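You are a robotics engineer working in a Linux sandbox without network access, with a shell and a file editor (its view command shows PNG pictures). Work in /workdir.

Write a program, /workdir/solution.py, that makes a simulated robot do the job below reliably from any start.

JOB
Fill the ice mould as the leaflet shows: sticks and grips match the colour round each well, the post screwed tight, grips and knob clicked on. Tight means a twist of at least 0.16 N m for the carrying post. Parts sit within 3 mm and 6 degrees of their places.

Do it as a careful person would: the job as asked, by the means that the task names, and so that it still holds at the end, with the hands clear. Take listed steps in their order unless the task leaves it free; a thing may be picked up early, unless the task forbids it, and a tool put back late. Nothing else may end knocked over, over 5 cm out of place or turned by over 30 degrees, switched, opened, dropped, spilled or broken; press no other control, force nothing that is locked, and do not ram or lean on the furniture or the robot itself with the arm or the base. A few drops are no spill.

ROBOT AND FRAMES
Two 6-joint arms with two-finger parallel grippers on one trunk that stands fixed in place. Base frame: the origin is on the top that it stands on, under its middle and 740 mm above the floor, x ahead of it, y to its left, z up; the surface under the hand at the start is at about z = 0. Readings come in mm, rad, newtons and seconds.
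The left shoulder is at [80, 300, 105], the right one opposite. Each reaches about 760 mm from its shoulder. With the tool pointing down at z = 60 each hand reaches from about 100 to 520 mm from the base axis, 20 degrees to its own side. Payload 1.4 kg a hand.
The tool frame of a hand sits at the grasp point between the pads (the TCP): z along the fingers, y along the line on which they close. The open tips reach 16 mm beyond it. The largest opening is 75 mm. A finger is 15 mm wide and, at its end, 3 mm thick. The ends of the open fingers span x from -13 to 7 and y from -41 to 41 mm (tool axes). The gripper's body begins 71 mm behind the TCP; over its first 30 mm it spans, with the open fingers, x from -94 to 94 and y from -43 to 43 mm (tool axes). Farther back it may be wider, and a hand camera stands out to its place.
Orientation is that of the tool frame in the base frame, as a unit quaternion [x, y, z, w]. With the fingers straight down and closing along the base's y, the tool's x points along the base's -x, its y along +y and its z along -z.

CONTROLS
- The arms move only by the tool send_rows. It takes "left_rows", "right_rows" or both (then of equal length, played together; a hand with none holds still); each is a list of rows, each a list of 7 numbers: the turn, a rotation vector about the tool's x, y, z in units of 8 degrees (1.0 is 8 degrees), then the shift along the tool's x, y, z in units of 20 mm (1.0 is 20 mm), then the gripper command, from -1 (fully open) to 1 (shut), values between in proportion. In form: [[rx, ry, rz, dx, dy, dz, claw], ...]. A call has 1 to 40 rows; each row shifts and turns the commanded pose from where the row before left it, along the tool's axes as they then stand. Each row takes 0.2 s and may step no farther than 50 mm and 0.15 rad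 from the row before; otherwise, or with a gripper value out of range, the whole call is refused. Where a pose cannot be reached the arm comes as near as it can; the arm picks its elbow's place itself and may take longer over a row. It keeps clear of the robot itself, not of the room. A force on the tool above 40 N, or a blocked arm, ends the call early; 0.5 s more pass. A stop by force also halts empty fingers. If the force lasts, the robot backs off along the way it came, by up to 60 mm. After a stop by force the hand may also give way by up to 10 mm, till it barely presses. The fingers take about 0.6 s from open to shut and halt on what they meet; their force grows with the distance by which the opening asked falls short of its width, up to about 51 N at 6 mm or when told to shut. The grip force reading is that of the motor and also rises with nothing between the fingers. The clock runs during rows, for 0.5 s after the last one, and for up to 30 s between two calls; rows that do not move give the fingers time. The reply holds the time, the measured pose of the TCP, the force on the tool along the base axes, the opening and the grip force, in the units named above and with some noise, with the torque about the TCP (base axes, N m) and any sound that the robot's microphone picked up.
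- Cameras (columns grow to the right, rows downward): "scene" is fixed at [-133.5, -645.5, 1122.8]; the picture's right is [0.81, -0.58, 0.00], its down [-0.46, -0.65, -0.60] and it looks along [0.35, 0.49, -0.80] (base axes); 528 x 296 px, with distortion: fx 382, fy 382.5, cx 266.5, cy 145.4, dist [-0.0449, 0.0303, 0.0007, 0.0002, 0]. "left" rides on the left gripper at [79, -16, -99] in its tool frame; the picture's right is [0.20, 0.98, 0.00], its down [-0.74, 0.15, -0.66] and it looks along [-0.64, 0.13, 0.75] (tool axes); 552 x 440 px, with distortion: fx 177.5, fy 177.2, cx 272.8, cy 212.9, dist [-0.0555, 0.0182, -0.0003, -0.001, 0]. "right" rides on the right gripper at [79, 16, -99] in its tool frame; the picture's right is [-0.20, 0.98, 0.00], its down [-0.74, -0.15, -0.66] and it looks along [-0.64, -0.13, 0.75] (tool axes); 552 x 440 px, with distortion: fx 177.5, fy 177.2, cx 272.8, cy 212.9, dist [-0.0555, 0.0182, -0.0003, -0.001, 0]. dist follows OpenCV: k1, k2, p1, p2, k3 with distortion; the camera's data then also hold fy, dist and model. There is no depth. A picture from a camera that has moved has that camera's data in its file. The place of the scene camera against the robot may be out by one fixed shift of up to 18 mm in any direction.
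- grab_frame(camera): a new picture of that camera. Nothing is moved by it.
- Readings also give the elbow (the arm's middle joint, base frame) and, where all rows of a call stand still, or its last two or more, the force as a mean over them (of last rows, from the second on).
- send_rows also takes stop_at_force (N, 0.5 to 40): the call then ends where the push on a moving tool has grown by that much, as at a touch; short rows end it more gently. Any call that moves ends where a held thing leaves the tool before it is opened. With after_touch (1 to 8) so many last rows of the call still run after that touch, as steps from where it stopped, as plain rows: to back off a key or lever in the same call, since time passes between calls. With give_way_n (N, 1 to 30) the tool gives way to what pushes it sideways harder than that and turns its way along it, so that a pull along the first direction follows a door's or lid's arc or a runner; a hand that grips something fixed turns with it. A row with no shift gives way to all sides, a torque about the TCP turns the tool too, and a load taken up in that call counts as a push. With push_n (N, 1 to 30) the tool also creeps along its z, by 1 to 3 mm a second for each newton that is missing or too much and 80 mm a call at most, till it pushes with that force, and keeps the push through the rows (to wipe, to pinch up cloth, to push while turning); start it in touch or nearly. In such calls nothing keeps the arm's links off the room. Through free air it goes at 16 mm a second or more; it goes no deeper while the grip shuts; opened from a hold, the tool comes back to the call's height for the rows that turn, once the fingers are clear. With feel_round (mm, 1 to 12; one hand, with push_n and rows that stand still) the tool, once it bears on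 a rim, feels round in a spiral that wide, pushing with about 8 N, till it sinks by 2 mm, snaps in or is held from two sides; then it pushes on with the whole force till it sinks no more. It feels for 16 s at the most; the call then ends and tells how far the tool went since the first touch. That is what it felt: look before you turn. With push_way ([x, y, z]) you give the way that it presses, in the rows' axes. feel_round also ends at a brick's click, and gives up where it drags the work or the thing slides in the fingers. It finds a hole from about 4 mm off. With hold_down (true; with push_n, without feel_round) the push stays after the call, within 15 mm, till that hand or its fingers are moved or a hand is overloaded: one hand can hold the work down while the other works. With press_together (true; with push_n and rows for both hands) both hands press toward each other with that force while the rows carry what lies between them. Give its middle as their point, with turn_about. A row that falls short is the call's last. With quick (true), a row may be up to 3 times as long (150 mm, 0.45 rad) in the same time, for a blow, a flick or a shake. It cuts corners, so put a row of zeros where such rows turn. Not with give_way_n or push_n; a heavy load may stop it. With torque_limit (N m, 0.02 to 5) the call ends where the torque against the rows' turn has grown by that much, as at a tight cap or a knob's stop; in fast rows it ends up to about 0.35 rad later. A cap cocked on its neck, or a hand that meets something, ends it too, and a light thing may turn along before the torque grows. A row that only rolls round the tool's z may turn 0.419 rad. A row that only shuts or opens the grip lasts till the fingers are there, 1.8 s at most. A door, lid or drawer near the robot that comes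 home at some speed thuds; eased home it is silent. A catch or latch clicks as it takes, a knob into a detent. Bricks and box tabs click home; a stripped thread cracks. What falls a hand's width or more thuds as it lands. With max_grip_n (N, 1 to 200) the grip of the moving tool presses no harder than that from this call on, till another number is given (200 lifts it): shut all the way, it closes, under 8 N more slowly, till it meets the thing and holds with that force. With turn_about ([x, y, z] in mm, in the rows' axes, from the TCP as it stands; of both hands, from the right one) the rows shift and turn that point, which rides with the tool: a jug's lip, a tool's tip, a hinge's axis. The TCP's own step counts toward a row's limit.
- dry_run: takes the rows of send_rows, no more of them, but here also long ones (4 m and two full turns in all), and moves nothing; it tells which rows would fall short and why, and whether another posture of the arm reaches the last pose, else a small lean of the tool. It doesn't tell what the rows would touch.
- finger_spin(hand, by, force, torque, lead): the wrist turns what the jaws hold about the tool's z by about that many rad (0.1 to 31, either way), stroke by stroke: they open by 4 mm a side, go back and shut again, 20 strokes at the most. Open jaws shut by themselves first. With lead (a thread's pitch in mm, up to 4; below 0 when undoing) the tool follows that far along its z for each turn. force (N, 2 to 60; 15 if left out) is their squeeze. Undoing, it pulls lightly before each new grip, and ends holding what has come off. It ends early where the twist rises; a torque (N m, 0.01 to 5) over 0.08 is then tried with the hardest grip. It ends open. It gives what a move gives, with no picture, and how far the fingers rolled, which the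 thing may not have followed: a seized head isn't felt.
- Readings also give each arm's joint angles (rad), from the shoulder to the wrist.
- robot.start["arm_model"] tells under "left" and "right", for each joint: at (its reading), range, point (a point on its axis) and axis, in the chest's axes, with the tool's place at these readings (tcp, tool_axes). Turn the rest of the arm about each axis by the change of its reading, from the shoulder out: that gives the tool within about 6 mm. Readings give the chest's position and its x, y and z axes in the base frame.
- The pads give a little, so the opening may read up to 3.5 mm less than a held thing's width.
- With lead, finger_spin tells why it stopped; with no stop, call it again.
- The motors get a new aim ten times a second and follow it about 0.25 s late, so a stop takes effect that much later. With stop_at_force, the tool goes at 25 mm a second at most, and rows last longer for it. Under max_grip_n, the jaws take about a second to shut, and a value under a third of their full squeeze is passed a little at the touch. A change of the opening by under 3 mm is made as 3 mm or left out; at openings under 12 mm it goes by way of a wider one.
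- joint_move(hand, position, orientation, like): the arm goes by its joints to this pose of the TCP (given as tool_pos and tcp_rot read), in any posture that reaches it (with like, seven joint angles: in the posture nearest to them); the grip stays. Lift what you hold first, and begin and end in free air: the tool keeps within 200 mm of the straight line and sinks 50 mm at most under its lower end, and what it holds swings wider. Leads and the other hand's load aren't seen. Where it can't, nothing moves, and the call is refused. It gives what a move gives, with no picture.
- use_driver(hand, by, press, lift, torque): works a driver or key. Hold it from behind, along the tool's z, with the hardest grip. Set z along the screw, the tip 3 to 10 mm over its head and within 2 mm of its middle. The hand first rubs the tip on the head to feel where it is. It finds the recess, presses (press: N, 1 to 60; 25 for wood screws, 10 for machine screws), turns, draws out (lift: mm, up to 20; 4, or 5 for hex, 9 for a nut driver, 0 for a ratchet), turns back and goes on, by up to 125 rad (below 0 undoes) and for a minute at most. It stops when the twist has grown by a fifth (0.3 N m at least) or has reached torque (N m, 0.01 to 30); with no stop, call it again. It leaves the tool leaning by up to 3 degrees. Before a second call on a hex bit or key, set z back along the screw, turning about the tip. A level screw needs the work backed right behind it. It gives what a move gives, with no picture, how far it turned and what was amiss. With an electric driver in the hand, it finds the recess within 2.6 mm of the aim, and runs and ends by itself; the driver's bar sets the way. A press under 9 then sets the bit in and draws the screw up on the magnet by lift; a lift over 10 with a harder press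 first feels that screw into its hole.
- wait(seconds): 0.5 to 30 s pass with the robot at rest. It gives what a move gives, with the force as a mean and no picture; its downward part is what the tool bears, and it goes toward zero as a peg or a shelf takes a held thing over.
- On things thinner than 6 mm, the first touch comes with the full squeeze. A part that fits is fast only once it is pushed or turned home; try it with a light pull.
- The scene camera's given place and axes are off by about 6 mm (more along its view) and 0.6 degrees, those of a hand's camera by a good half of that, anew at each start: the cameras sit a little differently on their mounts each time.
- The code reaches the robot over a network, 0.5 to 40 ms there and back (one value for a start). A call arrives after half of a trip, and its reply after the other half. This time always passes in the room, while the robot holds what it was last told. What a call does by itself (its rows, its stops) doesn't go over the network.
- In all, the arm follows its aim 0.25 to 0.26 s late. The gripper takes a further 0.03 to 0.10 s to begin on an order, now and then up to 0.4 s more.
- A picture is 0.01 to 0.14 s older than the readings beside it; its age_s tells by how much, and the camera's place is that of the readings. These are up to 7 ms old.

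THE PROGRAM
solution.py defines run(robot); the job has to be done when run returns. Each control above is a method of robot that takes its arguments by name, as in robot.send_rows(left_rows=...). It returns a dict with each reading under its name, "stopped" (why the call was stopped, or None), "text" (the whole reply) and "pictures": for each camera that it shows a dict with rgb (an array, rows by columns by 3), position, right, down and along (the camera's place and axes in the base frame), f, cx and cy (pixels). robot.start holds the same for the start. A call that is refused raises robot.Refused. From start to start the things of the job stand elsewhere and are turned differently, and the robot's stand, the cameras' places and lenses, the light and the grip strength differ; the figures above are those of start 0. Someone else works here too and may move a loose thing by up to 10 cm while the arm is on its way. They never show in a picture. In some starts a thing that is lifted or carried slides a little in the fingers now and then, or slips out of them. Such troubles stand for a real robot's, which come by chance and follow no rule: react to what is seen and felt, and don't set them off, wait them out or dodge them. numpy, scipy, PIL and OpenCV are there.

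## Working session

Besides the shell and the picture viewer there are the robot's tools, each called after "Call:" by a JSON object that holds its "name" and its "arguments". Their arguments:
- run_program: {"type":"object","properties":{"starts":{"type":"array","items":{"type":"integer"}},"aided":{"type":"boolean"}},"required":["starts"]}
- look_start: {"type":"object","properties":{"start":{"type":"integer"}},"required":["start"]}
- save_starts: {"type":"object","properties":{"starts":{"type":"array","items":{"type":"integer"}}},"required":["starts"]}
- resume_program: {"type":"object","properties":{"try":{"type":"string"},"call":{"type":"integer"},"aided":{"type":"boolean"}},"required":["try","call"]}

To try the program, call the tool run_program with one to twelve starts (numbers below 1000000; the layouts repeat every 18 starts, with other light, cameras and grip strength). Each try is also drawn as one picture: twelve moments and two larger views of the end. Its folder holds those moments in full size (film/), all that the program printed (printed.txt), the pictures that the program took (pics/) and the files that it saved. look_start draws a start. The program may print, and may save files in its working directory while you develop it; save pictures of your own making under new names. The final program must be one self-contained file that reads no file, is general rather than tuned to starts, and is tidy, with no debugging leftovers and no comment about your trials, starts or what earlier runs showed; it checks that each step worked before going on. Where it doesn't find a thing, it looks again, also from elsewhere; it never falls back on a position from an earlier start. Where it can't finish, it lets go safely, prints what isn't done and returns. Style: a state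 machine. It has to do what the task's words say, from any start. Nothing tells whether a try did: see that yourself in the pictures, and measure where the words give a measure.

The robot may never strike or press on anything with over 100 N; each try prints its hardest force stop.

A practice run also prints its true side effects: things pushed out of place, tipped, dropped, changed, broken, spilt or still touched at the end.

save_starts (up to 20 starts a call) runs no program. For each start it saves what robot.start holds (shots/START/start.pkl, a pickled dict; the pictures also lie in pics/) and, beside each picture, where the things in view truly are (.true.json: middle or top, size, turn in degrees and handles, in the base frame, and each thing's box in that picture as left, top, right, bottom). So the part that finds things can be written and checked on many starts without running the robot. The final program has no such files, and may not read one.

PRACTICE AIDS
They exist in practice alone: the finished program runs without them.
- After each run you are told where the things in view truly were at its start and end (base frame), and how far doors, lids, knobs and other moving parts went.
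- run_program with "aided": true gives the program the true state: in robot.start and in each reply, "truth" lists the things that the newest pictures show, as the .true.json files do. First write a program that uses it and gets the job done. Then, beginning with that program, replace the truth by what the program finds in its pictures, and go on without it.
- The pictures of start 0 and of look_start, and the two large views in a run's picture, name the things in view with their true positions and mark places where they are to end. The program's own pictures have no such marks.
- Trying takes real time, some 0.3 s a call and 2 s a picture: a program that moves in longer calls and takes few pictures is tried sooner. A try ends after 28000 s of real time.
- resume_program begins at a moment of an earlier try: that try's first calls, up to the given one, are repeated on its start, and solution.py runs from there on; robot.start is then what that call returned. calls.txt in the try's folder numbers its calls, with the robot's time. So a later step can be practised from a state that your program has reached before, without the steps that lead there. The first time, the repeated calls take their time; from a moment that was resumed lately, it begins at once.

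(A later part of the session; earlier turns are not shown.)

```bash
cd /workdir && cat src/a_geom.py src/e_arm.py src/z_dev.py
```

```text
"""Fills the ice mould in the leaflet's order: post, tubes, sticks, grips, knob."""
import cv2
import numpy as np
from scipy.optimize import least_squares
from scipy.sparse.csgraph import dijkstra
from scipy.spatial.transform import Rotation

# ---------------------------------------------------------------- geometry (mm, rad)

UP = np.array([0.0, 0.0, 1.0])
FINGERS_DOWN = np.diag([-1.0, 1.0, -1.0])
SIDE = {"left": 1, "right": -1}

UPPER_ARM, FOREARM, FOREARM_RISE, WRIST_DROP = 264.0, np.hypot(245, 60), np.arctan2(60, 245), 74.0
WRIST_TO_TCP = np.array([44.0, 0.0, 166.3])
JOINT_MIN = np.array([-2.583, -1.536, 0.33, -1.536, 0.035, -2.059])
JOINT_MAX = np.array([3.019, 2.059, 3.054, 1.536, 3.107, 2.059])


def rot_x(a):
    c, s = np.cos(a), np.sin(a)
    return np.array([[1, 0, 0], [0, c, -s], [0, s, c]])


def rot_y(a):
    c, s = np.cos(a), np.sin(a)
    return np.array([[c, 0, s], [0, 1, 0], [-s, 0, c]])


def rot_z(a):
    c, s = np.cos(a), np.sin(a)
    return np.array([[c, -s, 0], [s, c, 0], [0, 0, 1]])


def rot(vector):
    return cv2.Rodrigues(np.asarray(vector, float))[0]


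def rotvec(matrix):
    return Rotation.from_matrix(matrix).as_rotvec()


def norm(v):
    return np.linalg.norm(v, axis=-1)


def unit(v):
    return v / (norm(v)[..., None] + 1e-12)


def wrap(angle, period=2 * np.pi):
    return (angle + period / 2) % period - period / 2


def level(angle):
    """Horizontal unit vector(s) with this heading."""
    return np.stack([np.cos(angle), np.sin(angle), np.zeros_like(angle)], -1)


def attitude(heading, lean):
    """Tool orientation: jaws level, fingers leaning from straight down toward the heading."""
    return rot_z(heading) @ rot_y(-lean) @ FINGERS_DOWN


class Pose:
    def __init__(self, p, R):
        self.p, self.R = np.array(p, float), R

    def __matmul__(self, other):
        return Pose(self.p + self.R @ other.p, self.R @ other.R)

    def __call__(self, points):
        return np.asarray(points, float) @ self.R.T + self.p

    def inverse(self):
        return Pose(-self.R.T @ self.p, self.R.T)

    def shifted(self, by):
        return Pose(self.p + by, self.R)

    def turned(self, vector, about):
        R = rot(vector)
        return Pose(about + R @ (self.p - about), R @ self.R)

    def toward(self, other, share):
        return Pose(self.p + share * (other.p - self.p), rot(share * rotvec(other.R @ self.R.T)) @ self.R)


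def chain(side, q):
    """The tool's pose, and a point on and the direction of each joint's axis."""
    s = SIDE[side]
    base = np.array([60.0, 300.0 * s, 105.0])
    R0 = rot_z(-s * q[0])
    shoulder = base + 20 * R0[:, 0]
    R = R0 @ rot_y(q[1])
    elbow = shoulder + UPPER_ARM * R[:, 2]
    R = R @ rot_y(q[2] - np.pi / 2)
    pitch = elbow + R @ [245.0, 0.0, 60.0]
    R3 = R @ rot_y(q[3] - np.pi / 2)
    wrist = pitch - WRIST_DROP * R3[:, 2]
    R4 = R3 @ rot_x(s * (q[4] - np.pi / 2))
    R = R4 @ rot_z(s * q[5]) @ FINGERS_DOWN
    points = np.array([base, shoulder, elbow, pitch, wrist, wrist])
    axes = np.array([-s * UP, R0[:, 1], R0[:, 1], R0[:, 1], s * R3[:, 0], s * R4[:, 2]])
    return Pose(wrist + R @ WRIST_TO_TCP, R), points, axes


def forward(side, q):
    return chain(side, q)[0]


def jacobian(side, q, point):
    _, points, axes = chain(side, q)
    return np.vstack([np.cross(axes, point - points).T, axes.T])


def inverse(side, pose):
    """Joint angles (elbow up) for a tool pose, or None beyond the arm's length."""
    s = SIDE[side]
    wrist = pose.p - pose.R @ WRIST_TO_TCP - [60.0, 300.0 * s, 105.0]
    swing = np.arctan2(wrist[1], wrist[0])
    M = rot_z(-swing) @ pose.R @ FINGERS_DOWN
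    pitch = np.arctan2(M[0, 2], M[2, 2])
    x = np.hypot(wrist[0], wrist[1]) - 20 + WRIST_DROP * np.sin(pitch)
    z = wrist[2] + WRIST_DROP * np.cos(pitch)
    span = np.hypot(x, z)
    if not 30 < span < UPPER_ARM + FOREARM:
        return None
    upper = np.arctan2(z, x) + np.arccos((UPPER_ARM ** 2 + span ** 2 - FOREARM ** 2) / (2 * UPPER_ARM * span))
    fore = FOREARM_RISE - np.arctan2(z - UPPER_ARM * np.sin(upper), x - UPPER_ARM * np.cos(upper))
    return np.array([-s * swing, np.pi / 2 - upper, fore + upper, pitch - fore + np.pi / 2,
                     np.pi / 2 - s * np.arcsin(M[1, 2]), s * np.arctan2(M[1, 0], M[1, 1])])


def joint_room(q):
    return -1.0 if q is None else min((q - JOINT_MIN).min(), (JOINT_MAX - q).min())


class Trouble(Exception):
    """A step can't go on as planned."""


# ---------------------------------------------------------------- arms

FRICTION = np.array([0.007, 0.027, 0.022, 0.025, 0.020, 0.015])      # a joint trails its command by this much
BACKLASH = np.array([0.0034, 0.0012, 0.0005, 0.0006, 0.0028, 0.0014])  # and its link trails the motor by this much


class Arm:
    """One arm. Poses are true ones: the motors' readings corrected by a calibration."""

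    def __init__(self, robot, side):
        self.robot, self.side = robot, side
        self.offsets, self.backlash, self.play = np.zeros(6), BACKLASH.copy(), np.zeros(6)
        self.base = Pose(np.zeros(3), np.eye(3))
        self.lag = {1: FRICTION.copy(), -1: FRICTION.copy()}
        self.opening = FULL_GAP
        self.read(robot.start)
        self.command = forward(side, self.q)
        self.mount = self.given_mount = self.command.inverse() @ View(robot.start["pictures"][side]).pose

    def read(self, reply):
        side = self.side
        q = np.delete(np.array(reply[side + "_joint angles"], float), 2)
        tool = forward(side, q).p
        slopes = jacobian(side, q, tool)[:3]
        self.q = q + slopes.T @ np.linalg.solve(slopes @ slopes.T + 200 ** 2 * np.eye(3), reply[side + "_tool_pos"] - tool)
        self.gap = reply[side + "_finger_gap"]
        self.force = np.array(reply[side + "_contact_force"], float)
        self.reply = reply

    def at(self):
        """Where the links are, in terms of motor angles without backlash."""
        return self.q - self.backlash * self.play

    def pose(self, q=None):
        return self.base @ forward(self.side, (self.at() if q is None else q) + self.offsets)

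    def joints(self, pose):
        q = inverse(self.side, self.base.inverse() @ pose)
        return None if q is None else q - self.offsets

    def look(self):
        view = View(self.robot.grab_frame(camera=self.side)["pictures"][self.side])
        view.q, view.play, view.gap = self.q, self.play, self.gap
        view.pose = self.pose() @ self.mount
        view.free *= hand_mask(view, self.mount)
        return view

    def send(self, commands, **options):
        """Plays joint commands, one a row."""
        rows, pose, q = [], self.command, inverse(self.side, self.command)
        claw = float(1 - 2 * self.opening / FULL_GAP)
        for goal in commands:
            goal = np.clip(goal, JOINT_MIN - [0, 0, 0.06, 0, 0, 0], JOINT_MAX - 0.003)
            whole = pose.inverse() @ forward(self.side, goal)
            pieces = int(max(norm(whole.p) / 46, norm(rotvec(whole.R)) / 0.14)) + 1
            for piece in range(1, pieces + 1):
                after = forward(self.side, q + (goal - q) * piece / pieces)
                step = pose.inverse() @ after
                rows.append([*(np.degrees(rotvec(step.R)) / 8).tolist(), *(step.p / 20).tolist(), claw])
                pose = after
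            q = goal
        for first in range(0, len(rows), 40):
            self.read(self.robot.send_rows(**{self.side + "_rows": rows[first:first + 40]}, **options))
        self.command = pose

    def ways(self, path):
        """Which way each joint has to be urged at each point of a path."""
        path = np.vstack([self.at(), path])
        ways = np.zeros((len(path) - 1, 6), int)
        for j in range(6):
            at, way = path[0, j], 0
            for k in range(1, len(path)):
                ahead = path[k:, j] - at
                far = np.flatnonzero(abs(ahead) > 0.0015)
                if len(far) and ahead[0] * ahead[far[0]] >= 0:
                    way = int(np.sign(ahead[far[0]]))
                if way * ahead[0] > 0:
                    at = path[k, j]
                ways[k - 1, j] = way
        return ways

    def follow(self, path, learn=True, **options):
        """Moves through joint positions, one a row, leading each joint by its friction and backlash."""
        path, start = np.array(path), self.q
        ways = self.ways(path)
        motors = path + self.backlash * np.where(ways == 0, self.play, ways)
        commands = motors + np.where(ways > 0, self.lag[1], np.where(ways < 0, -self.lag[-1], (self.lag[1] - self.lag[-1]) / 2))
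        self.send([*commands, commands[-1]], **options)
        trail, play = np.vstack([start, motors]), self.play.copy()
        for j, way in enumerate(ways[-1]):
            other = np.flatnonzero(ways[:, j] == -way) if way else []
            turn = other[-1] + 1 if len(other) else 0
            run = self.q[j] - trail[turn, j]
            play[j] = np.clip((-way if turn else play[j]) + run / self.backlash[j], -1, 1)
            if learn and way * run > 0.012:
                lag = self.lag[way][j] + 0.5 * way * (motors[-1, j] - self.q[j])
                self.lag[way][j] = np.clip(lag, FRICTION[j] - 0.02, FRICTION[j] + 0.02)
        self.play = play

    def line(self, start, end, step=8.0):
        """Joint positions along a straight line between two poses."""
        count = int(max(norm(end.p - start.p), 280 * norm(rotvec(end.R @ start.R.T))) / step) + 1
        path = [self.joints(start.toward(end, share)) for share in np.arange(1, count + 1) / count]
        if min(map(joint_room, path)) < -0.01:
            raise Trouble("a pose is out of the %s arm's reach" % self.side)
        return path

    def paced(self, corners, speed=32.0, finish=3.0):
        """A joint position for each row along a joint path, easing off at both ends."""
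        corners = np.vstack([self.at(), corners])
        tips = np.array([forward(self.side, q).p for q in corners])
        lengths = np.maximum(norm(np.diff(tips, axis=0)), 280 * abs(np.diff(corners, axis=0)).max(1)) + 1e-3
        marks = np.r_[0, np.cumsum(lengths)]
        left, size, stops = marks[-1], finish, []
        while left > 0.3 * size or not stops:
            stops.append(left)
            left -= size
            size = min(speed, size * 1.6, max(0.6 * left, min(speed, 12.0)))
        return np.stack([np.interp(stops[::-1], marks, corners[:, j]) for j in range(6)], 1)

    def move(self, *poses, speed=32.0, **options):
        poses = [self.pose(), *poses]
        self.follow(self.paced([q for a, b in zip(poses, poses[1:]) for q in self.line(a, b)], speed), **options)

    def jaws(self, opening, **options):
        self.opening = opening
        self.send([inverse(self.side, self.command)], **options)

    def calibrate(self, sightings, fingers):
        """Fits joint offsets, backlash, the base's tilt and the camera's mount to pictures of the block.

        sightings holds (view, the camera's pose in the block's frame); gives the block."""
        foot = np.array([60.0, 300.0 * SIDE[self.side], 0.0])
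        mount_error, information = fingers
        mount_root = np.linalg.cholesky(np.linalg.inv(np.linalg.inv(information) + np.diag([0.3] * 3 + [1e-6] * 3))).T
        first = self.base @ forward(self.side, sightings[0][0].q + self.offsets) @ self.mount @ sightings[0][1].inverse()
        guess = np.r_[np.zeros(6), BACKLASH, 0, -0.008, 0, mount_error, first.p[:2], np.arctan2(first.R[1, 0], first.R[0, 0])]
        spread = np.r_[1e-4, [0.05] * 5, [0.0008] * 6, 0.01, 0.01, 4]

        def unpack(x):
            self.offsets, self.backlash = x[:6], np.maximum(x[6:12], 3e-4)
            self.base = Pose([0, 0, x[14]], np.eye(3)).turned([x[12], x[13], 0], foot)
            self.mount = remount(self.given_mount, x[15:21])
            return Block(*x[21:])

        def misfit(x):
            frame, errors = unpack(x).frame(), [(x - guess)[:15] / spread, mount_root @ (x - guess)[15:21]]
            for view, camera in sightings:
                seen = self.pose(view.q - x[6:12] * view.play) @ self.mount @ camera.inverse()
                errors += [(seen.p - frame.p) / 0.35, rotvec(seen.R @ frame.R.T) / 0.0013]
            return np.concatenate(errors)

        fit = least_squares(misfit, guess, x_scale=np.r_[spread, [1] * 3, [0.004] * 3, 5, 5, 0.02], loss="soft_l1", f_scale=2.5)
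        self.misfit = misfit(fit.x)[21:].reshape(-1, 6)
        return unpack(fit.x)


# ---- dev only
import pickle as _pickle, time as _time
np.set_printoptions(precision=2,suppress=True,linewidth=200)
class _Rec:
    def __init__(s,robot):
        s._r=robot;s.start=robot.start;s.Refused=robot.Refused;s.f=open('rec.pkl','wb');s.n=0;_pickle.dump(('start',{},robot.start),s.f);s.truth=robot.start.get('truth')
    def note(s,tag,**kw): _pickle.dump(('note',tag,kw),s.f);s.f.flush()
    def __getattr__(s,name):
        fn=getattr(s._r,name)
        def call(**kw):
            r=fn(**kw);s.n+=1;_pickle.dump((name,kw,r),s.f);s.f.flush()
            if r.get('truth'): s.truth=r['truth']
            ex=[l for l in r.get('text','').split('\n') if l and not l.startswith(('left_','right_','chest','time','taken')) and 'joints allow' not in l]
            if ex or r.get('stopped'): print('   #%d %s:'%(s.n,name),r.get('stopped'),ex)
            return r
        return call
_run=run
def run(robot):
    import sys,traceback
    t=_time.time();rec=_Rec(robot);out=sys.stdout;sys.stdout=open('log.txt','w',buffering=1)
    try: _run(rec)
    except Exception: traceback.print_exc(file=sys.stdout)
    finally:
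        sys.stdout=out;print(open('log.txt').read()[-300:])
        print('real %.0f s, cpu %.0f s, %d calls'%(_time.time()-t,_time.process_time(),rec.n))
```

```bash
cd /workdir && cat x_cal.py src/f_plan.py
```

```text
def lift_off(arm):
    p=arm.pose().p;s=SIDE[arm.side]
    arm.move(Pose(p+[0,0,40],attitude(0,np.radians(14))),Pose([340,310*s,200],attitude(0,np.radians(25))))
def rough_obstacles(b):
    c=b.centre
    return Obstacles([[*c[:2],102,46],[c[0],c[1]-1e4,1e4-135,120],[c[0],c[1]+1e4,1e4-130,66],[c[0]+1e4,c[1],1e4-135,500],[60,300,60,150],[60,-300,60,150]])
def find_block(arm,view):
    across=np.cross(UP,unit(view.pose.R[:,2]*[1,1,0]))
    poses=[view.pose.turned(t*across,view.pose.p).shifted(-160*t*UP) for t in (0,.05,-.05,.1,-.1)]
    (sc,b),pose=max(((search_block(view,p),p) for p in poses),key=lambda t:t[0][0])
    keep,view.pose=view.pose,pose
    f=fit_rings(view,b,shift=15,tilt=.06,reaches=(10,7,4,2.5,2,2));view.pose=keep
    print('search',sc,b.centre,f and f[2])
    return b,f
def calibration_poses(arm,b,view,count=7):
    rng=np.random.default_rng(0);ob=rough_obstacles(b);H=hand_points(arm.side,75);Q=[]
    ring=np.vstack([b.well(np.arange(6))+d for d in 22*level(np.arange(4)*np.pi/2)])
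    az=np.arctan2(b.centre[1]-300*SIDE[arm.side],b.centre[0]-60)
    for _ in range(3000):
        T=Pose(b.centre+rng.uniform([-130,-130,50],[70,130,170]),attitude(az+rng.uniform(-1.1,1.1),rng.uniform(0,.65)))
        q=arm.joints(T)
        if joint_room(q)<.1: continue
        cam=T@arm.mount;d=cam.p-b.centre
        if norm(d)>250 or d[2]<.6*norm(d) or view.sees(view.pixels(ring,cam)).mean()<.9 or ob.clearance(T(H))<28: continue
        Q.append(q)
    Q=np.array(Q);w=np.array([1,2,2,1.5,1.5,.7]);S=[arm.at()]
    for _ in range(count): S.append(Q[norm((Q[:,None]-np.array(S))*w).min(1).argmax()])
    print(len(Q),'candidates')
    out=[S.pop(0)]
    while S: out.append(S.pop(int(np.argmin([norm(q-out[-1]) for q in S]))))
    return out[1:]
def travel(arm,q,ob,load=None,**kw):
    H=hand_points(arm.side,max(arm.gap,arm.opening))
    if load is not None: H=np.vstack([H,load])
    arm.follow(arm.paced(route(arm,q,H,ob)),**kw)
def calibrate(robot,arm):
    s=SIDE[arm.side];rad=np.radians
    v0=View(robot.start['pictures'][arm.side])
    arm.move(Pose([290,-50+150*s,190],attitude(-s*rad(45),rad(20))))
    v=arm.look();views=[v0,v];fing=fit_fingers(views,arm.given_mount)
    b,f=find_block(arm,v)
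    sight=[(v,b.frame().inverse()@f[0])];b=arm.calibrate(sight,fing)
    for q in calibration_poses(arm,b,v):
        travel(arm,q,rough_obstacles(b));v=arm.look();views.append(v)
        f=fit_rings(v,b,shift=10,tilt=.04,reaches=(10,7,4,2.5,2))
        if f is None:
            print('LOST');b2,f=find_block(arm,v);b=b2;sight=[]
        print('  pred err',f[0].p-v.pose.p,np.degrees(rotvec(f[0].R@v.pose.R.T)),'%.2f'%f[2])
        sight.append((v,b.frame().inverse()@f[0]));b=arm.calibrate(sight,fit_fingers(views,arm.given_mount))
    print(arm.side,'off',arm.offsets*1000,'back',arm.backlash*1000,'base',rotvec(arm.base.R)*1000,arm.base([60,300*s,0]),'misfit',arm.misfit.std(0),'block',b.centre,np.degrees(b.turn))
    return b
def link(A,B):
    """turn each arm about its own foot so that both see the block in one place"""
    feet={h:np.array([60.,300*SIDE[h],0]) for h in A}
    def fr(h,x): return B[h].frame().turned(UP*x[0],feet[h]).shifted([x[1],x[2],0])
    def res(x):
        a,b=fr('left',x[:3]),fr('right',x[3:])
        return np.r_[(a.p-b.p)[:2]/.05,wrap(rotvec(a.R@b.R.T)[2],np.pi/3)/.0005,x/[.02,8,8,.02,8,8]]
    x=least_squares(res,np.zeros(6),x_scale=[.01,1,1]*2).x;print('link',x*[1000,1,1,1000,1,1])
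    for h,y in (('left',x[:3]),('right',x[3:])): A[h].base=A[h].base.turned(UP*y[0],feet[h]).shifted([y[1],y[2],0])
    f=fr('left',x[:3]);return Block(*f.p[:2],np.arctan2(f.R[1,0],f.R[0,0]))
def state(a): return dict(side=a.side,offsets=a.offsets,backlash=a.backlash,play=a.play,base=(a.base.p,a.base.R),mount=(a.mount.p,a.mount.R),given=(a.given_mount.p,a.given_mount.R),lag=a.lag,command=(a.command.p,a.command.R),opening=a.opening,q=a.q,gap=a.gap)
def restore(a,d):
    a.offsets,a.backlash,a.play,a.lag,a.opening,a.q,a.gap=[d[k] for k in('offsets','backlash','play','lag','opening','q','gap')]
    a.base,a.mount,a.given_mount,a.command=[Pose(*d[k]) for k in('base','mount','given','command')]
def shot(robot,a,tag,**kw):
    v=a.look();robot.note('shot',what=tag,arm=state(a),**kw);return v
def park(a,ob): travel(a,a.joints(Pose([320,320*SIDE[a.side],200],attitude(0,np.radians(25)))),ob)
def prelude(robot):
    A={h:Arm(robot,h) for h in SIDE};B={}
    for a in A.values(): lift_off(a)
    for h,a in A.items():
        B[h]=calibrate(robot,a);park(a,rough_obstacles(B[h]))
    b=link(A,B);print('block',b.centre,np.degrees(b.turn),[ (t['centre'],t['yaw']+120) for t in robot.truth or [] if 'block' in t['name']])
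    robot.note('cal',arms={h:state(a) for h,a in A.items()},block=(*b.centre[:2],b.turn),n=robot.n)
    return A,b
def checkpoint(robot,A,b,**kw):
    robot.note('cal',arms={h:state(a) for h,a in A.items()},block=(*b.centre[:2],b.turn),n=robot.n+getattr(robot,'n0',0),**kw);print('CHECKPOINT',robot.n+getattr(robot,'n0',0))
def resume(robot,run,n=None):
    import pickle,glob
    f=open(sorted(glob.glob('/workdir/runs/%s*/rec.pkl'%run))[0],'rb');N=[];first=pickle.load(f)[2]
    while True:
        try: x=pickle.load(f)
        except Exception: break
        if x[:2]==('note','cal') and n in (None,x[2]['n']): N.append(x[2])
    d=N[-1];A={}
    for h in SIDE:
        a=A[h]=Arm.__new__(Arm);a.robot,a.side=robot,h;restore(a,d['arms'][h])
    robot.n0=d['n'];robot.saved=d
    return A,Block(*d['block'])
def reblock(a,b,solids=(),v=None):
    v=v or a.look();f=fit_rings(v,b,solids,shift=4,tilt=.01,reaches=(7,4,2.5,2))
    return v,v.pose@f[0].inverse()@b.frame()
def say(a,tag=''):
    print(tag,'p',a.pose().p,'dq',(inverse(a.side,a.command)-a.q)*1000,'F',a.force,'T',np.array(a.reply[a.side+'_torque']),'gap %.1f'%a.gap,a.reply[a.side+'_finger_force'])

# ---------------------------------------------------------------- keeping clear

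TRANSIT_MARGIN = 22.0


class Obstacles:
    """Upright cylinders (x, y, radius, top) on the table."""

    def __init__(self, cylinders):
        self.cylinders = np.array(cylinders, float)

    def clearance(self, points):
        low, high = points.min(0), points.max(0)
        x, y, radius, top = self.cylinders.T
        reach = radius + 40
        x, y, radius, top = self.cylinders[(x > low[0] - reach) & (x < high[0] + reach) & (y > low[1] - reach)
                                           & (y < high[1] + reach) & (top > low[2] - 40)].T
        aside, above = np.hypot(points[:, :1] - x, points[:, 1:2] - y) - radius, points[:, 2:] - top
        apart = np.where((aside > 0) & (above > 0), np.hypot(aside, above), np.maximum(aside, above))
        return min(apart.min(initial=40.0), low[2] - TRAY_TOP)


def route(arm, goal, shape, obstacles):
    """Corners of a short joint path to the goal along which the shape (tool frame) keeps clear."""
    ends = np.array([arm.at(), goal])
    end_poses = [arm.pose(q) for q in ends]
    end_room = [obstacles.clearance(pose(shape)) for pose in end_poses]
    scale = np.array([400.0, 400, 350, 220, 200, 130])

    def free(q):
        pose = arm.pose(q)
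        near_ends = [room - 1.5 + 0.15 * max(norm(pose.p - end.p) - 15, 0) for room, end in zip(end_room, end_poses)]
        return obstacles.clearance(pose(shape)) >= min(TRANSIT_MARGIN, *near_ends)

    def open_between(a, b):
        count = int(norm((b - a) * scale) / 9) + 1
        return all(free(a + (b - a) * ((k * 0.618 + 0.5) % 1)) for k in range(count + count // 2))

    if open_between(*ends):
        return [goal]
    random = np.random.default_rng(0)
    for count in (120, 400):
        nodes = list(ends)
        for _ in range(30 * count):
            q = ends[0] + np.clip(random.uniform(-0.3, 1.3), 0, 1) * (ends[1] - ends[0])
            q = q + random.normal(size=6) * random.uniform(10, 70) / scale
            if len(nodes) < count and joint_room(q + arm.offsets) > 0.1 and joint_room(q) > 0.06 and free(q):
                nodes.append(q)
        nodes, checked = np.array(nodes), set()
        cost = norm((nodes[:, None] - nodes) * scale) + 40
        for _ in range(5 * count):
            length, before = dijkstra(cost, indices=0, return_predecessors=True)
            if length[1] > 1e5:
                break
            path = [1]
            while path[-1]:
                path.append(before[path[-1]])
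            for a, b in zip(path, path[1:]):
                if (a, b) not in checked and not open_between(nodes[a], nodes[b]):
                    cost[a, b] = cost[b, a] = 1e6
                    break
                checked.add((a, b))
            else:
                return list(nodes[path[-2::-1]])
    raise Trouble("no clear way for the %s arm" % arm.side)
```

```bash
cd /workdir && cat src/b_vision.py src/c_parts.py src/d_hand.py
```

```text
# ---------------------------------------------------------------- pictures

BLOCK_RADIUS, BLOCK_TOP, WELL_CIRCLE, RING_RADIUS, TRAY_TOP = 100.0, 30.0, 63.7, 25.1, 4.0


class View:
    """A picture, its lens, and the best known pose of its camera."""

    def __init__(self, picture):
        rgb = picture["rgb"].astype(np.float32)
        cast = rgb[385:435, 235:285].mean((0, 1)) * [0.975, 1.0, 1.01]   # the gripper's grey body
        self.rgb = (rgb * cast.mean() / cast).astype(np.float32)
        self.focal = np.array([picture["f"], picture.get("fy", picture["f"])])
        self.centre = np.array([picture["cx"], picture["cy"]])
        self.dist = np.array(picture.get("dist", np.zeros(5)), float)
        u, _, v = np.linalg.svd(np.array([picture["right"], picture["down"], picture["along"]], float).T)
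        self.pose = Pose(picture["position"], u @ v)
        self.free = np.ones(self.rgb.shape[:2], np.float32)
        self.free[:4] = self.free[-4:] = self.free[:, :4] = self.free[:, -4:] = 0

    def pixels(self, points, pose=None):
        pose = pose or self.pose
        local = (np.asarray(points, float) - pose.p) @ pose.R
        depth = np.maximum(local[..., 2], 1e-3)
        x, y = np.clip(local[..., 0] / depth, -9, 9), np.clip(local[..., 1] / depth, -9, 9)
        k1, k2, p1, p2, k3 = self.dist
        r2 = np.minimum(x * x + y * y, 5.0)
        gain = 1 + r2 * (k1 + r2 * (k2 + r2 * k3))
        return np.stack([x * gain + 2 * p1 * x * y + p2 * (r2 + 2 * x * x),
                         y * gain + p1 * (r2 + 2 * y * y) + 2 * p2 * x * y], -1) * self.focal + self.centre

    def sample(self, image, pixels):
        flat = pixels.reshape(-1, 2).astype(np.float32)
        count = len(flat)
        flat = np.vstack([flat, np.zeros((1024 - count % 1024, 2), np.float32)]).reshape(-1, 1024, 2)
        values = cv2.remap(image, flat, None, cv2.INTER_LINEAR, borderMode=cv2.BORDER_REPLICATE)
        return values.reshape(-1, *image.shape[2:])[:count].reshape(pixels.shape[:-1] + image.shape[2:])

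    def sees(self, pixels):
        return self.sample(self.free, pixels) > 0.99

    def shows(self, points, pixels, solids, margin):
        """Which points are neither behind the hand nor behind one of the solids."""
        shown = self.sees(pixels)
        for solid in solids:
            shown &= ~solid.blocks(self.pose.p, points, margin)
        return shown

    def across(self, points, tangents, outward, pose=None):
        """Pixels of points on a curve, and the curve's outward normals in the picture."""
        at = self.pixels(points, pose)
        along = self.pixels(points + 0.1 * tangents, pose) - at
        normals = unit(np.stack([along[..., 1], -along[..., 0]], -1))
        sign = ((self.pixels(points + 0.1 * outward, pose) - at) * normals).sum(-1)
        return at, normals * np.where(sign < 0, -1.0, 1.0)[..., None]

    def profiles(self, image, at, normals, reach):
        """Offsets along the normals, and the image's step (inside less outside) at each of them."""
        offsets = np.arange(-reach - 1, reach + 1.01, 0.25)
        values = self.sample(image, at[:, None] + offsets[:, None] * normals[:, None])
        return offsets[4:-4], values[:, :-8] - values[:, 8:]

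    def saturation(self):
        return 1 - (self.rgb.min(2) + 12) / (self.rgb.max(2) + 12)


def peaks(offsets, strength, preference=1.0):
    """Place (finer than a pixel) and height of the best peak in each row."""
    best = (strength * preference).argmax(1)
    rows = np.arange(len(best))
    for _ in range(4):
        near = np.clip(best[:, None] + [0, -1, 1], 0, len(offsets) - 1)
        best = near[rows, strength[rows[:, None], near].argmax(1)]
    height = strength[rows, best]
    window = np.pad(strength, ((0, 0), (5, 5)))[rows[:, None], best[:, None] + np.arange(11)]
    weight = np.maximum(window - 0.6 * height[:, None], 0)
    place = offsets[best] + 0.25 * (weight @ np.arange(-5, 6)) / (weight.sum(1) + 1e-9)
    return place, np.where((best > 0) & (best < len(offsets) - 1), height, 0.0)


def robust_step(slopes, errors, weights, prior_root, prior_errors, scale):
    """One outlier-proof least-squares step with a Gaussian prior; also gives the information matrix."""
    step = np.zeros(slopes.shape[1])
    for _ in range(6):
        w = weights / (1 + ((errors - slopes @ step) / scale) ** 2) ** 2
        information = slopes.T @ (slopes * w[:, None]) + prior_root.T @ prior_root
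        step = np.linalg.solve(information, slopes.T @ (w * errors) + prior_root.T @ prior_root @ prior_errors)
    return step, information


class Block:
    def __init__(self, x, y, turn):
        self.centre, self.turn = np.array([x, y, BLOCK_TOP]), turn

    def well(self, k):
        return self.centre + WELL_CIRCLE * level(self.turn + np.asarray(k) * np.pi / 3)

    def frame(self):
        return Pose(self.centre, rot_z(self.turn))


def search_block(view, pose):
    """How well six coloured rings stand out at their best place in the picture, and that place."""
    cell, origin = 2.0, np.array([60.0, -380.0])
    x, y = np.meshgrid(origin[0] + cell * np.arange(260), origin[1] + cell * np.arange(360), indexing="ij")
    at = view.pixels(np.stack([x, y, np.full_like(x, BLOCK_TOP)], -1), pose)
    seen = view.sees(at)
    coloured = np.clip((view.sample(view.saturation(), at) - 0.22) / 0.13, 0, 1)
    radius = cell * np.hypot(*np.mgrid[-18:19, -18:19])

    def share(image, inner, outer):
        kernel = ((radius > inner) & (radius < outer)).astype(np.float32)
        return cv2.filter2D(image.astype(np.float32), -1, kernel / kernel.sum())

    ring = share(coloured * seen, 18.5, 25) - share(np.where(seen, coloured, 1), 27, 34)
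    ring = cv2.blur(cv2.dilate(np.maximum(ring, 0), np.ones((3, 3))), (3, 3))
    padded, best = np.pad(ring, 40), (-1.0, None)
    for turn in np.radians(np.arange(0, 60, 2.0)):
        shifts = np.round(Block(0, 0, turn).well(np.arange(6))[:, :2] / cell).astype(int) + 40
        score = sum(padded[i:i + 260, j:j + 360] for i, j in shifts) / 6
        if score.max() > best[0]:
            best = (score.max(), Block(*(origin + cell * np.array(np.unravel_index(score.argmax(), score.shape))), turn))
    return best


def fit_rings(view, block, solids=(), shift=6.0, tilt=0.02, reaches=(7, 4, 2.5, 2)):
    """The camera's pose against the block from the rings' outer edges; None if they don't fit."""
    outward = np.tile(level(np.arange(60) * np.pi / 30), (6, 1))
    points = np.repeat(block.well(np.arange(6)), 60, 0) + RING_RADIUS * outward
    tangents = np.cross(UP, outward)
    chroma = view.rgb.max(2) - view.rgb.min(2)
    prior = np.diag([1 / shift, 1 / shift, 1 / shift, 1 / tilt, 1 / tilt, 1 / max(tilt, shift / 150), 1 / 0.15])
    total, pose = np.zeros(7), view.pose
    for reach in reaches:
        at, normals = view.across(points, tangents, outward, pose)
        open_ = view.shows(points, at, solids, 2.0)
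        if open_.sum() < 30:
            return None
        at, normals, used = at[open_], normals[open_], points[open_]
        errors, height = peaks(*view.profiles(chroma, at, normals, reach))
        errors -= total[6]
        found = height > 10
        moves = [pose.shifted(0.01 * e) for e in np.eye(3)] + [pose.turned(1e-4 * e, block.centre) for e in np.eye(3)]
        slopes = np.stack([((view.pixels(used, moved) - at) * normals).sum(1) / size
                           for moved, size in zip(moves, [0.01] * 3 + [1e-4] * 3)] + [np.ones(len(at))], 1)
        step, information = robust_step(slopes, errors, found / 0.3 ** 2, prior, -total, max(reach / 2.5, 0.7))
        total += step
        pose = view.pose.turned(total[3:6], block.centre).shifted(total[:3])
    agree = found & (abs(errors - slopes @ step) < 0.6)
    if agree.sum() < 30 or agree.mean() < 0.55:
        return None
    return pose, np.linalg.inv(information)[:6, :6], agree.mean()


# ---------------------------------------------------------------- parts

# Each shape is a stack of cylinders (radius, from, to), measured from its foot.
SHAPES = {
    "post": [(10.0, 0, 80), (13.7, 80, 102.5), (6.0, 102.5, 114)],
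    "tube": [(17.0, 0, 50)],
    "stick": [(11.5, 0, 60)],
    "grip": [(21.0, 0, 27), (8.7, 27, 49)],
    "knob": [(14.0, 0, 18), (21.0, 18, 31)],
}
TOP_EDGES = {"post": ("plain", 13.7, 102.5), "tube": ("ridge", 15.7, 50), "stick": ("plain", 11.5, 60)}
COLLAR = {"post": 18, "stick": 12}


class Part:
    def __init__(self, kind, colour, foot, axis=UP):
        self.kind, self.colour, self.foot, self.axis = kind, colour, np.array(foot, float), unit(np.array(axis, float))
        self.shape = SHAPES[kind]
        self.height, self.radius = self.shape[-1][2], max(step[0] for step in self.shape)

    def __str__(self):
        return " ".join(filter(None, [self.colour, self.kind]))

    def moved(self, pose):
        return Part(self.kind, self.colour, pose(self.foot), pose.R @ self.axis)

    def blocks(self, eye, points, margin, beyond=1.0):
        """Whether the line of sight to each point (or so many times as far) passes through the part."""
        start, rays = eye - self.foot, points - eye
        z, dz = start @ self.axis, rays @ self.axis
        dz = np.where(abs(dz) < 1e-6, 1e-6, dz)
        start, rays = start - z * self.axis, rays - dz[:, None] * self.axis
        a, b = (rays * rays).sum(1) + 1e-9, rays @ start
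        hit = np.zeros(len(points), bool)
        for radius, low, high in self.shape:
            root = b * b - a * (start @ start - (radius + margin) ** 2)
            half = np.sqrt(np.maximum(root, 0))
            t0, t1 = (low - margin - z) / dz, (high + margin - z) / dz
            enter = np.maximum(np.maximum((-b - half) / a, np.minimum(t0, t1)), 0)
            leave = np.minimum(np.minimum((half - b) / a, np.maximum(t0, t1)), beyond)
            hit |= (root > 0) & (enter < leave)
        return hit

    def outline(self, eye, spacing=2.0):
        """Points on the part's silhouette, the directions along it, and those out of it."""
        toward = eye - self.foot
        toward = toward - (toward @ self.axis) * self.axis
        pieces = []
        for radius, low, high in self.shape:
            pieces += [self.circle(radius, low, -1, spacing), self.circle(radius, high, 1, spacing)]
            if norm(toward) > 1.05 * radius:
                heights = np.arange(low + spacing, high - spacing / 2, spacing)[:, None]
                for graze in np.arccos(radius / norm(toward)) * np.array([1, -1]):
                    radial = rot(graze * self.axis) @ unit(toward)
                    pieces.append(np.broadcast_arrays(self.foot + heights * self.axis + radius * radial, self.axis, radial))
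        edge = np.concatenate(pieces, 1)
        return edge[:, ~self.blocks(eye, edge[0] + 0.05 * edge[2], 0.0, beyond=9.0)]

    def circle(self, radius, height, facing, spacing):
        u = unit(np.cross(self.axis, [0.8, 0.5, 0.3]))
        angles = np.arange(0, 2 * np.pi, spacing / radius)[:, None]
        radial = np.cos(angles) * u + np.sin(angles) * np.cross(self.axis, u)
        return np.array([self.foot + height * self.axis + radius * radial, np.cross(self.axis, radial), radial + facing * self.axis])

    def edges(self, eye, sunk):
        """The edges to be looked for, each with the way in which it shows; the lowest so many mm are out of sight."""
        outline = self.outline(eye)
        heights = (outline[0] - self.foot) @ self.axis
        if self.kind not in TOP_EDGES:
            return [("colour", outline[:, heights > sunk])]
        style, radius, height = TOP_EDGES[self.kind]
        top = self.circle(radius, height, 0, 1.5)
        return [("plain" if self.kind == "post" else "colour", outline[:, (heights > sunk) & (abs(heights - height) > 0.1)]),
                (style, top[:, ~self.blocks(eye, top[0] + 0.1 * self.axis, 0.0)])]


# The colour of each part: direction in RGB, range of brightness, and the angle at which a colour is no longer like it.
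NEUTRAL = (0.577, 0.577, 0.577)
LOOKS = {
    ("stick", "green"): ((0.56, 0.76, 0.33), 50, 170, 0.22), ("grip", "green"): ((0.44, 0.80, 0.41), 110, 300, 0.22),
    ("stick", "orange"): ((0.89, 0.44, 0.13), 140, 290, 0.25), ("grip", "orange"): ((0.85, 0.48, 0.20), 180, 350, 0.18),
    ("stick", "purple"): ((0.81, 0.35, 0.46), 55, 180, 0.25), ("grip", "purple"): ((0.64, 0.38, 0.67), 110, 340, 0.22),
    ("tube", None): (NEUTRAL, 250, 400, 0.13), ("knob", None): (NEUTRAL, 230, 450, 0.09), ("post", None): (NEUTRAL, 130, 450, 0.11),
}


def likeness(rgb, kind, colour):
    """From 0 to 1, how much each pixel has the part's hue."""
    direction, low, _, limit = LOOKS[kind, colour]
    brightness = norm(rgb) + 1e-3
    angle = np.arccos(np.minimum(rgb @ unit(np.array(direction)) / brightness, 1))
    return (np.clip(1 - angle / limit, 0, 0.8) / 0.8 * (brightness > 0.6 * low)).astype(np.float32)


def edge_strength(view, part, style, at, normals, reach):
    """How much each place along the normals looks like the part's edge; 1 is just enough."""
    offsets, change = view.profiles(view.rgb, at, normals, reach)
    if style == "plain":
        return offsets, norm(change) / 10
    if style == "ridge":
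        blue = cv2.GaussianBlur(np.ascontiguousarray(view.rgb[..., 2]), (0, 0), 0.7)
        inner, middle, outer = (view.sample(blue, at[:, None] + (offsets[:, None] + d) * normals[:, None]) for d in (-3, 0, 3))
        return offsets, np.sqrt(np.maximum(middle - inner, 0) * np.maximum(middle - outer, 0)) / 4
    direction, low, high, _ = LOOKS[part.kind, part.colour]
    direction = unit(np.array(direction, np.float32))
    unlike = norm(view.rgb - np.clip(view.rgb @ direction, low, high)[..., None] * direction)
    toward = np.maximum(-view.profiles(unlike, at, normals, reach)[1], 0)
    return offsets, toward / 4 if part.kind == "tube" else np.sqrt(toward * norm(change)) / 12


class Fit:
    """A part moved onto its edges in a picture.

    The columns of spread are the likely moves: shifts of the part's middle and turns about it.
    shown is the share of its edges that is in view, agreed the share of those that fits."""

    def __init__(self, view, part, spread, others=(), sunk=-1.0, reaches=(5, 3, 2)):
        self.part, self.shown, self.agreed, self.covariance = part, 0.0, 0.0, spread @ spread.T
        middle, total = part.foot + part.axis * part.height / 2, np.zeros(spread.shape[1] + 1)

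        def motion(x):
            move = spread @ x[:-1]
            return Pose(np.zeros(3), np.eye(3)).turned(move[3:], middle).shifted(move[:3])

        for reach in reaches:
            now, rows, count = motion(total), [], 0
            for style, (points, tangents, outward) in part.moved(now).edges(view.pose.p, sunk):
                at, normals = view.across(points, tangents, outward)
                shown = view.shows(points, at, others, 2.0)
                count += len(shown)
                if not shown.any():
                    continue
                points, at, normals = now.inverse()(points[shown]), at[shown], normals[shown]
                offsets, strength = edge_strength(view, part, style, at, normals, reach)
                errors, height = peaks(offsets, strength, np.exp(-(offsets / reach) ** 2 / 2))
                slopes = [((view.pixels(motion(total + 1e-3 * e)(points)) - at) * normals).sum(1) / 1e-3
                          for e in np.eye(len(total))[:-1]]
                swell = 0.0 if style == "ridge" else 0.25
                rows += list(np.column_stack([errors - swell * total[-1], height > 1, *slopes, np.full(len(at), swell)]))
            if len(rows) < 15:
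                return
            rows = np.array(rows)
            errors, found, slopes = rows[:, 0], rows[:, 1], rows[:, 2:]
            step, information = robust_step(slopes, errors, found / 0.8 ** 2, np.eye(len(total)), -total, max(reach / 2, 1.0))
            total += step
        self.part, self.shown = part.moved(motion(total)), len(rows) / count
        self.agreed = np.mean(found * (abs(errors - slopes @ step) < 0.9))
        self.covariance = spread @ np.linalg.inv(information)[:-1, :-1] @ spread.T


def standing(aside, up):
    return np.diag([aside, aside, up, 0, 0, 0])[:, :3]


def standout(view, kind, colour, feet):
    """How well a part standing on each of the feet would stand out in the picture, and how far that counts."""
    radius, low, high = {"post": (13.7, 102.5, 102.5), "stick": (11.5, 14, 56), "knob": (21, 27, 31)}.get(kind, SHAPES[kind][0])
    u = unit((view.pose.p - feet) * [1, 1, 0])[:, None]
    v = np.cross(UP, u)
    heights = np.linspace(low, high, 4)

    def mean(image, places):
        a, b, z = np.array(places).T[:, :, None]
        at = view.pixels(feet[:, None] + a * u + b * v + z * UP)
        seen = view.sees(at)
        return (view.sample(image, at) * seen).sum(1) / (seen.sum(1) + 1e-6), seen.mean(1)

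    r, out, like = 0.65 * radius, radius + 5, likeness(view.rgb, kind, colour)
    inside, seen = mean(like, [(0, b, z) for b in (-r, r) for z in heights] + [(r, 0, low), (-r, 0, high), (0, 0, high)])
    around = [(0, b, z) for b in (-out, out) for z in heights] + [(-out, 0, high), (-0.7 * out, 0.7 * out, high), (-0.7 * out, -0.7 * out, high)]
    outside, _ = mean(like, around + [(out, 0, -2)] * 2)
    score = inside - outside
    if kind == "post":
        shade = np.log(view.rgb.mean(2) + 10)
        shaft, beside = ([(0, b, z) for b in (-w, w) for z in (20, 35, 50, 65)] for w in (6, 16))
        score = 0.6 * score + np.clip(mean(shade, beside)[0] - mean(shade, shaft)[0], -0.3, 0.3)
    return score, (seen > 0.7) * seen


def steep(view, feet):
    """Whether the camera looks down on these places steeply enough to tell things apart."""
    toward = view.pose.p - feet
    return (toward[..., 2] > 0.62 * norm(toward)) & view.sees(view.pixels(feet + 25 * UP))


def search_parts(views, kind, colour, count, known):
    """Up to so many parts of one kind that stand on the table, apart from the known ones."""
    x, y = np.meshgrid(np.arange(70, 600, 3.0), np.arange(-640, 560, 3.0), indexing="ij")
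    feet = np.stack([x, y, np.full_like(x, TRAY_TOP)], -1).reshape(-1, 3)
    total, weight = np.zeros(len(feet)), np.zeros(len(feet))
    for view in views:
        near = np.flatnonzero(steep(view, feet))
        score, counts = standout(view, kind, colour, feet[near])
        total[near] += score * counts
        weight[near] += counts
    score, found = total / (weight + 0.6), []
    for part in known:
        score[norm((feet - part.foot)[:, :2]) < part.radius + 8] = 0
    for _ in range(count + 4):
        best = score.argmax()
        if len(found) == count or score[best] < 0.12:
            break
        fits = [Fit(view, Part(kind, colour, feet[best]), standing(4, 1.5), [*known, *found], COLLAR.get(kind, -1), (7, 5, 3, 2))
                for view in views if steep(view, feet[best])]
        weights = np.array([fit.shown ** 3 / norm(fit.covariance.diagonal()) ** 0.25 for fit in fits]) + 1e-9
        agreed = weights @ [fit.agreed for fit in fits] / weights.sum() if fits else 0.0
        good = agreed > 0.55 and max(fit.shown for fit in fits) > 0.6
        top = score[best]
        score[norm(feet - feet[best]) < (32 if good else 10)] = 0
        if good:
            weights *= [fit.agreed ** 4 for fit in fits]
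            found.append(Part(kind, colour, weights @ [fit.part.foot for fit in fits] / weights.sum()))
            found[-1].score, found[-1].share = top, agreed
    return found


# ---------------------------------------------------------------- the hand's own shape (tool frame)

FULL_GAP = 75.0


def finger_corners(gap, sign):
    """Corners of a finger and of the slide that carries it."""
    finger = [[7, 0, 16], [7, 2.5, 16], [-6, 0, 16], [7, 0, -58], [7, 24, -50], [-72, 0, -58], [-72, 4, -58], [-50, 0, -35]]
    slide = [[x, y, z] for x in (8, -80) for y in (-40, 26) for z in (-57, -72)]
    return [(np.array(corners, float) + [0, gap / 2, 0]) * [1, sign, 1] for corners in (finger, slide)]


def hand_mask(view, mount):
    """Zero where the hand covers the picture."""
    free = np.ones(view.rgb.shape[:2], np.uint8)
    body = np.array([[x, y, z] for x in (10, -90) for y in (-46, 46) for z in (-70, -170)], float)
    for corners in [*finger_corners(view.gap, 1), *finger_corners(view.gap, -1), body]:
        cv2.fillConvexPoly(free, cv2.convexHull(np.round(view.pixels(corners, mount)).astype(np.int32)), 0)
    return cv2.erode(free, np.ones((5, 5)), borderValue=0).astype(np.float32)


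def fit_fingers(views, mount):
    """The camera's place on the hand (shift, turn) from the fingers' outlines, and its information matrix."""
    lines = [((6.8, 18.8, -40), (6.8, 7.8, -13.8), 1, 14), ((6.8, 6.5, -9.1), (6.8, 2.8, 11.5), 1, 10),
             ((-49.5, 1.9, -35), (-13.6, -0.5, 4.4), -1, 18), ((6, 1.4, 16), (6, 1.6, 16), 0, 1)]
    points, tangents, outward = [], [], []
    for sign in (1, -1):
        for start, end, side, count in lines:
            line = (np.linspace(start, end, count) + [0, FULL_GAP / 2, 0]) * [1, sign, 1]
            points += list(line)
            tangents += [unit(np.subtract(end, start) * [1, sign, 1])] * count
            outward += [[0, side * sign, side == 0]] * count
    points, tangents, outward = np.array(points), np.array(tangents), np.array(outward, float)
    grey = np.mean([view.rgb.mean(2) for view in views], 0)
    view, total, prior = views[0], np.zeros(6), np.diag(1 / np.array([4, 4, 4, 0.004, 0.004, 0.004]))
    for reach in (12, 9, 6, 4, 3, 2):
        at, normals = view.across(points, tangents, outward, remount(mount, total))
        offsets, steps = view.profiles(grey, at, normals, reach)
        errors, height = peaks(offsets, -steps)
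        slopes = np.stack([((view.pixels(points, remount(mount, total + 1e-4 * e)) - at) * normals).sum(1) / 1e-4
                           for e in np.eye(6)], 1)
        step, information = robust_step(slopes, errors, (height > 15) / 0.6 ** 2, prior, -total, reach / 3)
        total += step
    return total, information


def remount(mount, error):
    return Pose(mount.p + error[:3], rot(error[3:]) @ mount.R)


def hand_points(side, gap):
    """Points all over the hand's surface, camera included."""
    points = []
    for sign in (1, -1):
        for z in np.linspace(16, -58, 11):
            thick, back = np.interp(z, [-58, -50, -12, 16], [24, 23, 7, 2.5]), max(-6 - 0.88 * (16 - z), -75)
            points += [[7 + u * (back - 7), sign * (gap / 2 + thick * (1 - u) + 2.5 * u), z]
                       for u in np.linspace(0, 1, int((7 - back) / 10) + 2)]
            points += [[x, sign * gap / 2, z] for x in (7, back)]
        points += [[x, sign * y, -58] for x in np.linspace(-80, 7, 8) for y in (0, gap / 4, gap / 2, gap / 2 + 24)]
    points += [[x, y, z] for x in np.linspace(-90, 10, 9) for y in np.linspace(-43, 43, 7) for z in (-71, -86, -101)
               if z == -71 or x in (-90, 10) or abs(y) == 43]
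    points += [[-44 + 33 * np.cos(a), 33 * np.sin(a), z] for z in range(-115, -200, -20) for a in np.arange(12) * np.pi / 6]
    points += [[x, -SIDE[side] * 0.19 * x + y, -112] for x in np.linspace(15, 80, 6) for y in (-9, 9)]
    around = unit(np.array([d for d in np.ndindex(3, 3, 3) if d != (1, 1, 1)]) - 1.0)
    return np.vstack([points, [93, -SIDE[side] * 18, -110] + 19 * around])
```

Call:
{"name": "resume_program", "arguments": {"try": "008_start0", "call": 36, "aided": true}}

```text
start 0: the program ran to its end; ended at 139 s after 49 calls; force stops 0; side effects: none; picture: runs/009_start0/film.png
truly, at the start (base frame, mm): freezer block middle [353.0, -12.0, 22.0], turned -84.0 degrees; mould tube middle [262.0, 335.0, 29.0], turned -90.0 degrees; cucumber stick middle [397.0, 185.0, 34.0], turned -90.0 degrees; mould tube middle [262.0, 260.0, 29.0], turned -90.0 degrees; carrot stick middle [397.0, 335.0, 34.0], turned -90.0 degrees; mould tube middle [262.0, 185.0, 29.0], turned -90.0 degrees; beetroot stick middle [457.0, 260.0, 34.0], turned -90.0 degrees; mould tube middle [322.0, 335.0, 29.0], turned -90.0 degrees; cucumber stick middle [457.0, 335.0, 34.0], turned -90.0 degrees; mould tube middle [322.0, 260.0, 29.0], turned -90.0 degrees; carrot stick middle [457.0, 185.0, 34.0], turned -90.0 degrees; mould tube middle [322.0, 185.0, 29.0], turned -90.0 degrees; beetroot stick middle [397.0, 260.0, 34.0], turned -90.0 degrees; carrying post middle [444.0, -209.0, 61.0], turned -90.0 degrees; carrying knob middle [443.0, -304.0, 20.0], turned -90.0 degrees; green grip middle [323.0, -258.0, 29.0], turned -90.0 degrees
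truly, at the end (base frame, mm): freezer block middle [353.0, -12.0, 22.0], turned -84.0 degrees; mould tube middle [262.0, 335.0, 29.0], turned -90.0 degrees; cucumber stick middle [397.0, 185.0, 34.0], turned -90.0 degrees; mould tube middle [262.0, 260.0, 29.0], turned -90.0 degrees; carrot stick middle [397.0, 335.0, 34.0], turned -90.0 degrees; mould tube middle [262.0, 185.0, 29.0], turned -90.0 degrees; beetroot stick middle [457.0, 260.0, 34.0], turned -90.0 degrees; mould tube middle [322.0, 335.0, 29.0], turned -90.0 degrees; cucumber stick middle [457.0, 335.0, 34.0], turned -90.0 degrees; mould tube middle [322.0, 260.0, 29.0], turned -90.0 degrees; carrot stick middle [457.0, 185.0, 34.0], turned -90.0 degrees; mould tube middle [322.0, 185.0, 29.0], turned -90.0 degrees; beetroot stick middle [397.0, 260.0, 34.0], turned -90.0 degrees; carrying post middle [444.0, -209.0, 61.0], turned -90.0 degrees; carrying knob middle [443.0, -304.0, 20.0], turned -90.0 degrees; green grip middle [323.0, -258.0, 29.0], turned -90.0 degrees
.  -1.   3.2] T [ 0.14 -0.03  0.11] gap 0.0 39.4
exc p [353.73 -33.5  132.7 ] dq [ -5.34 -20.69 -17.63 -15.22 -21.09 -16.78] F [-1.9 -0.1 -2.9] T [-0.11  0.07 -0.13] gap 0.0 39.3
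exc p [300.22 -42.24  69.89] dq [ 4.23 15.39 15.79 17.19 17.08 14.18] F [-0.1 -1.8  1.2] T [0.17 0.01 0.11] gap 0.0 39.5

real 212 s, cpu 1 s, 49 calls
```

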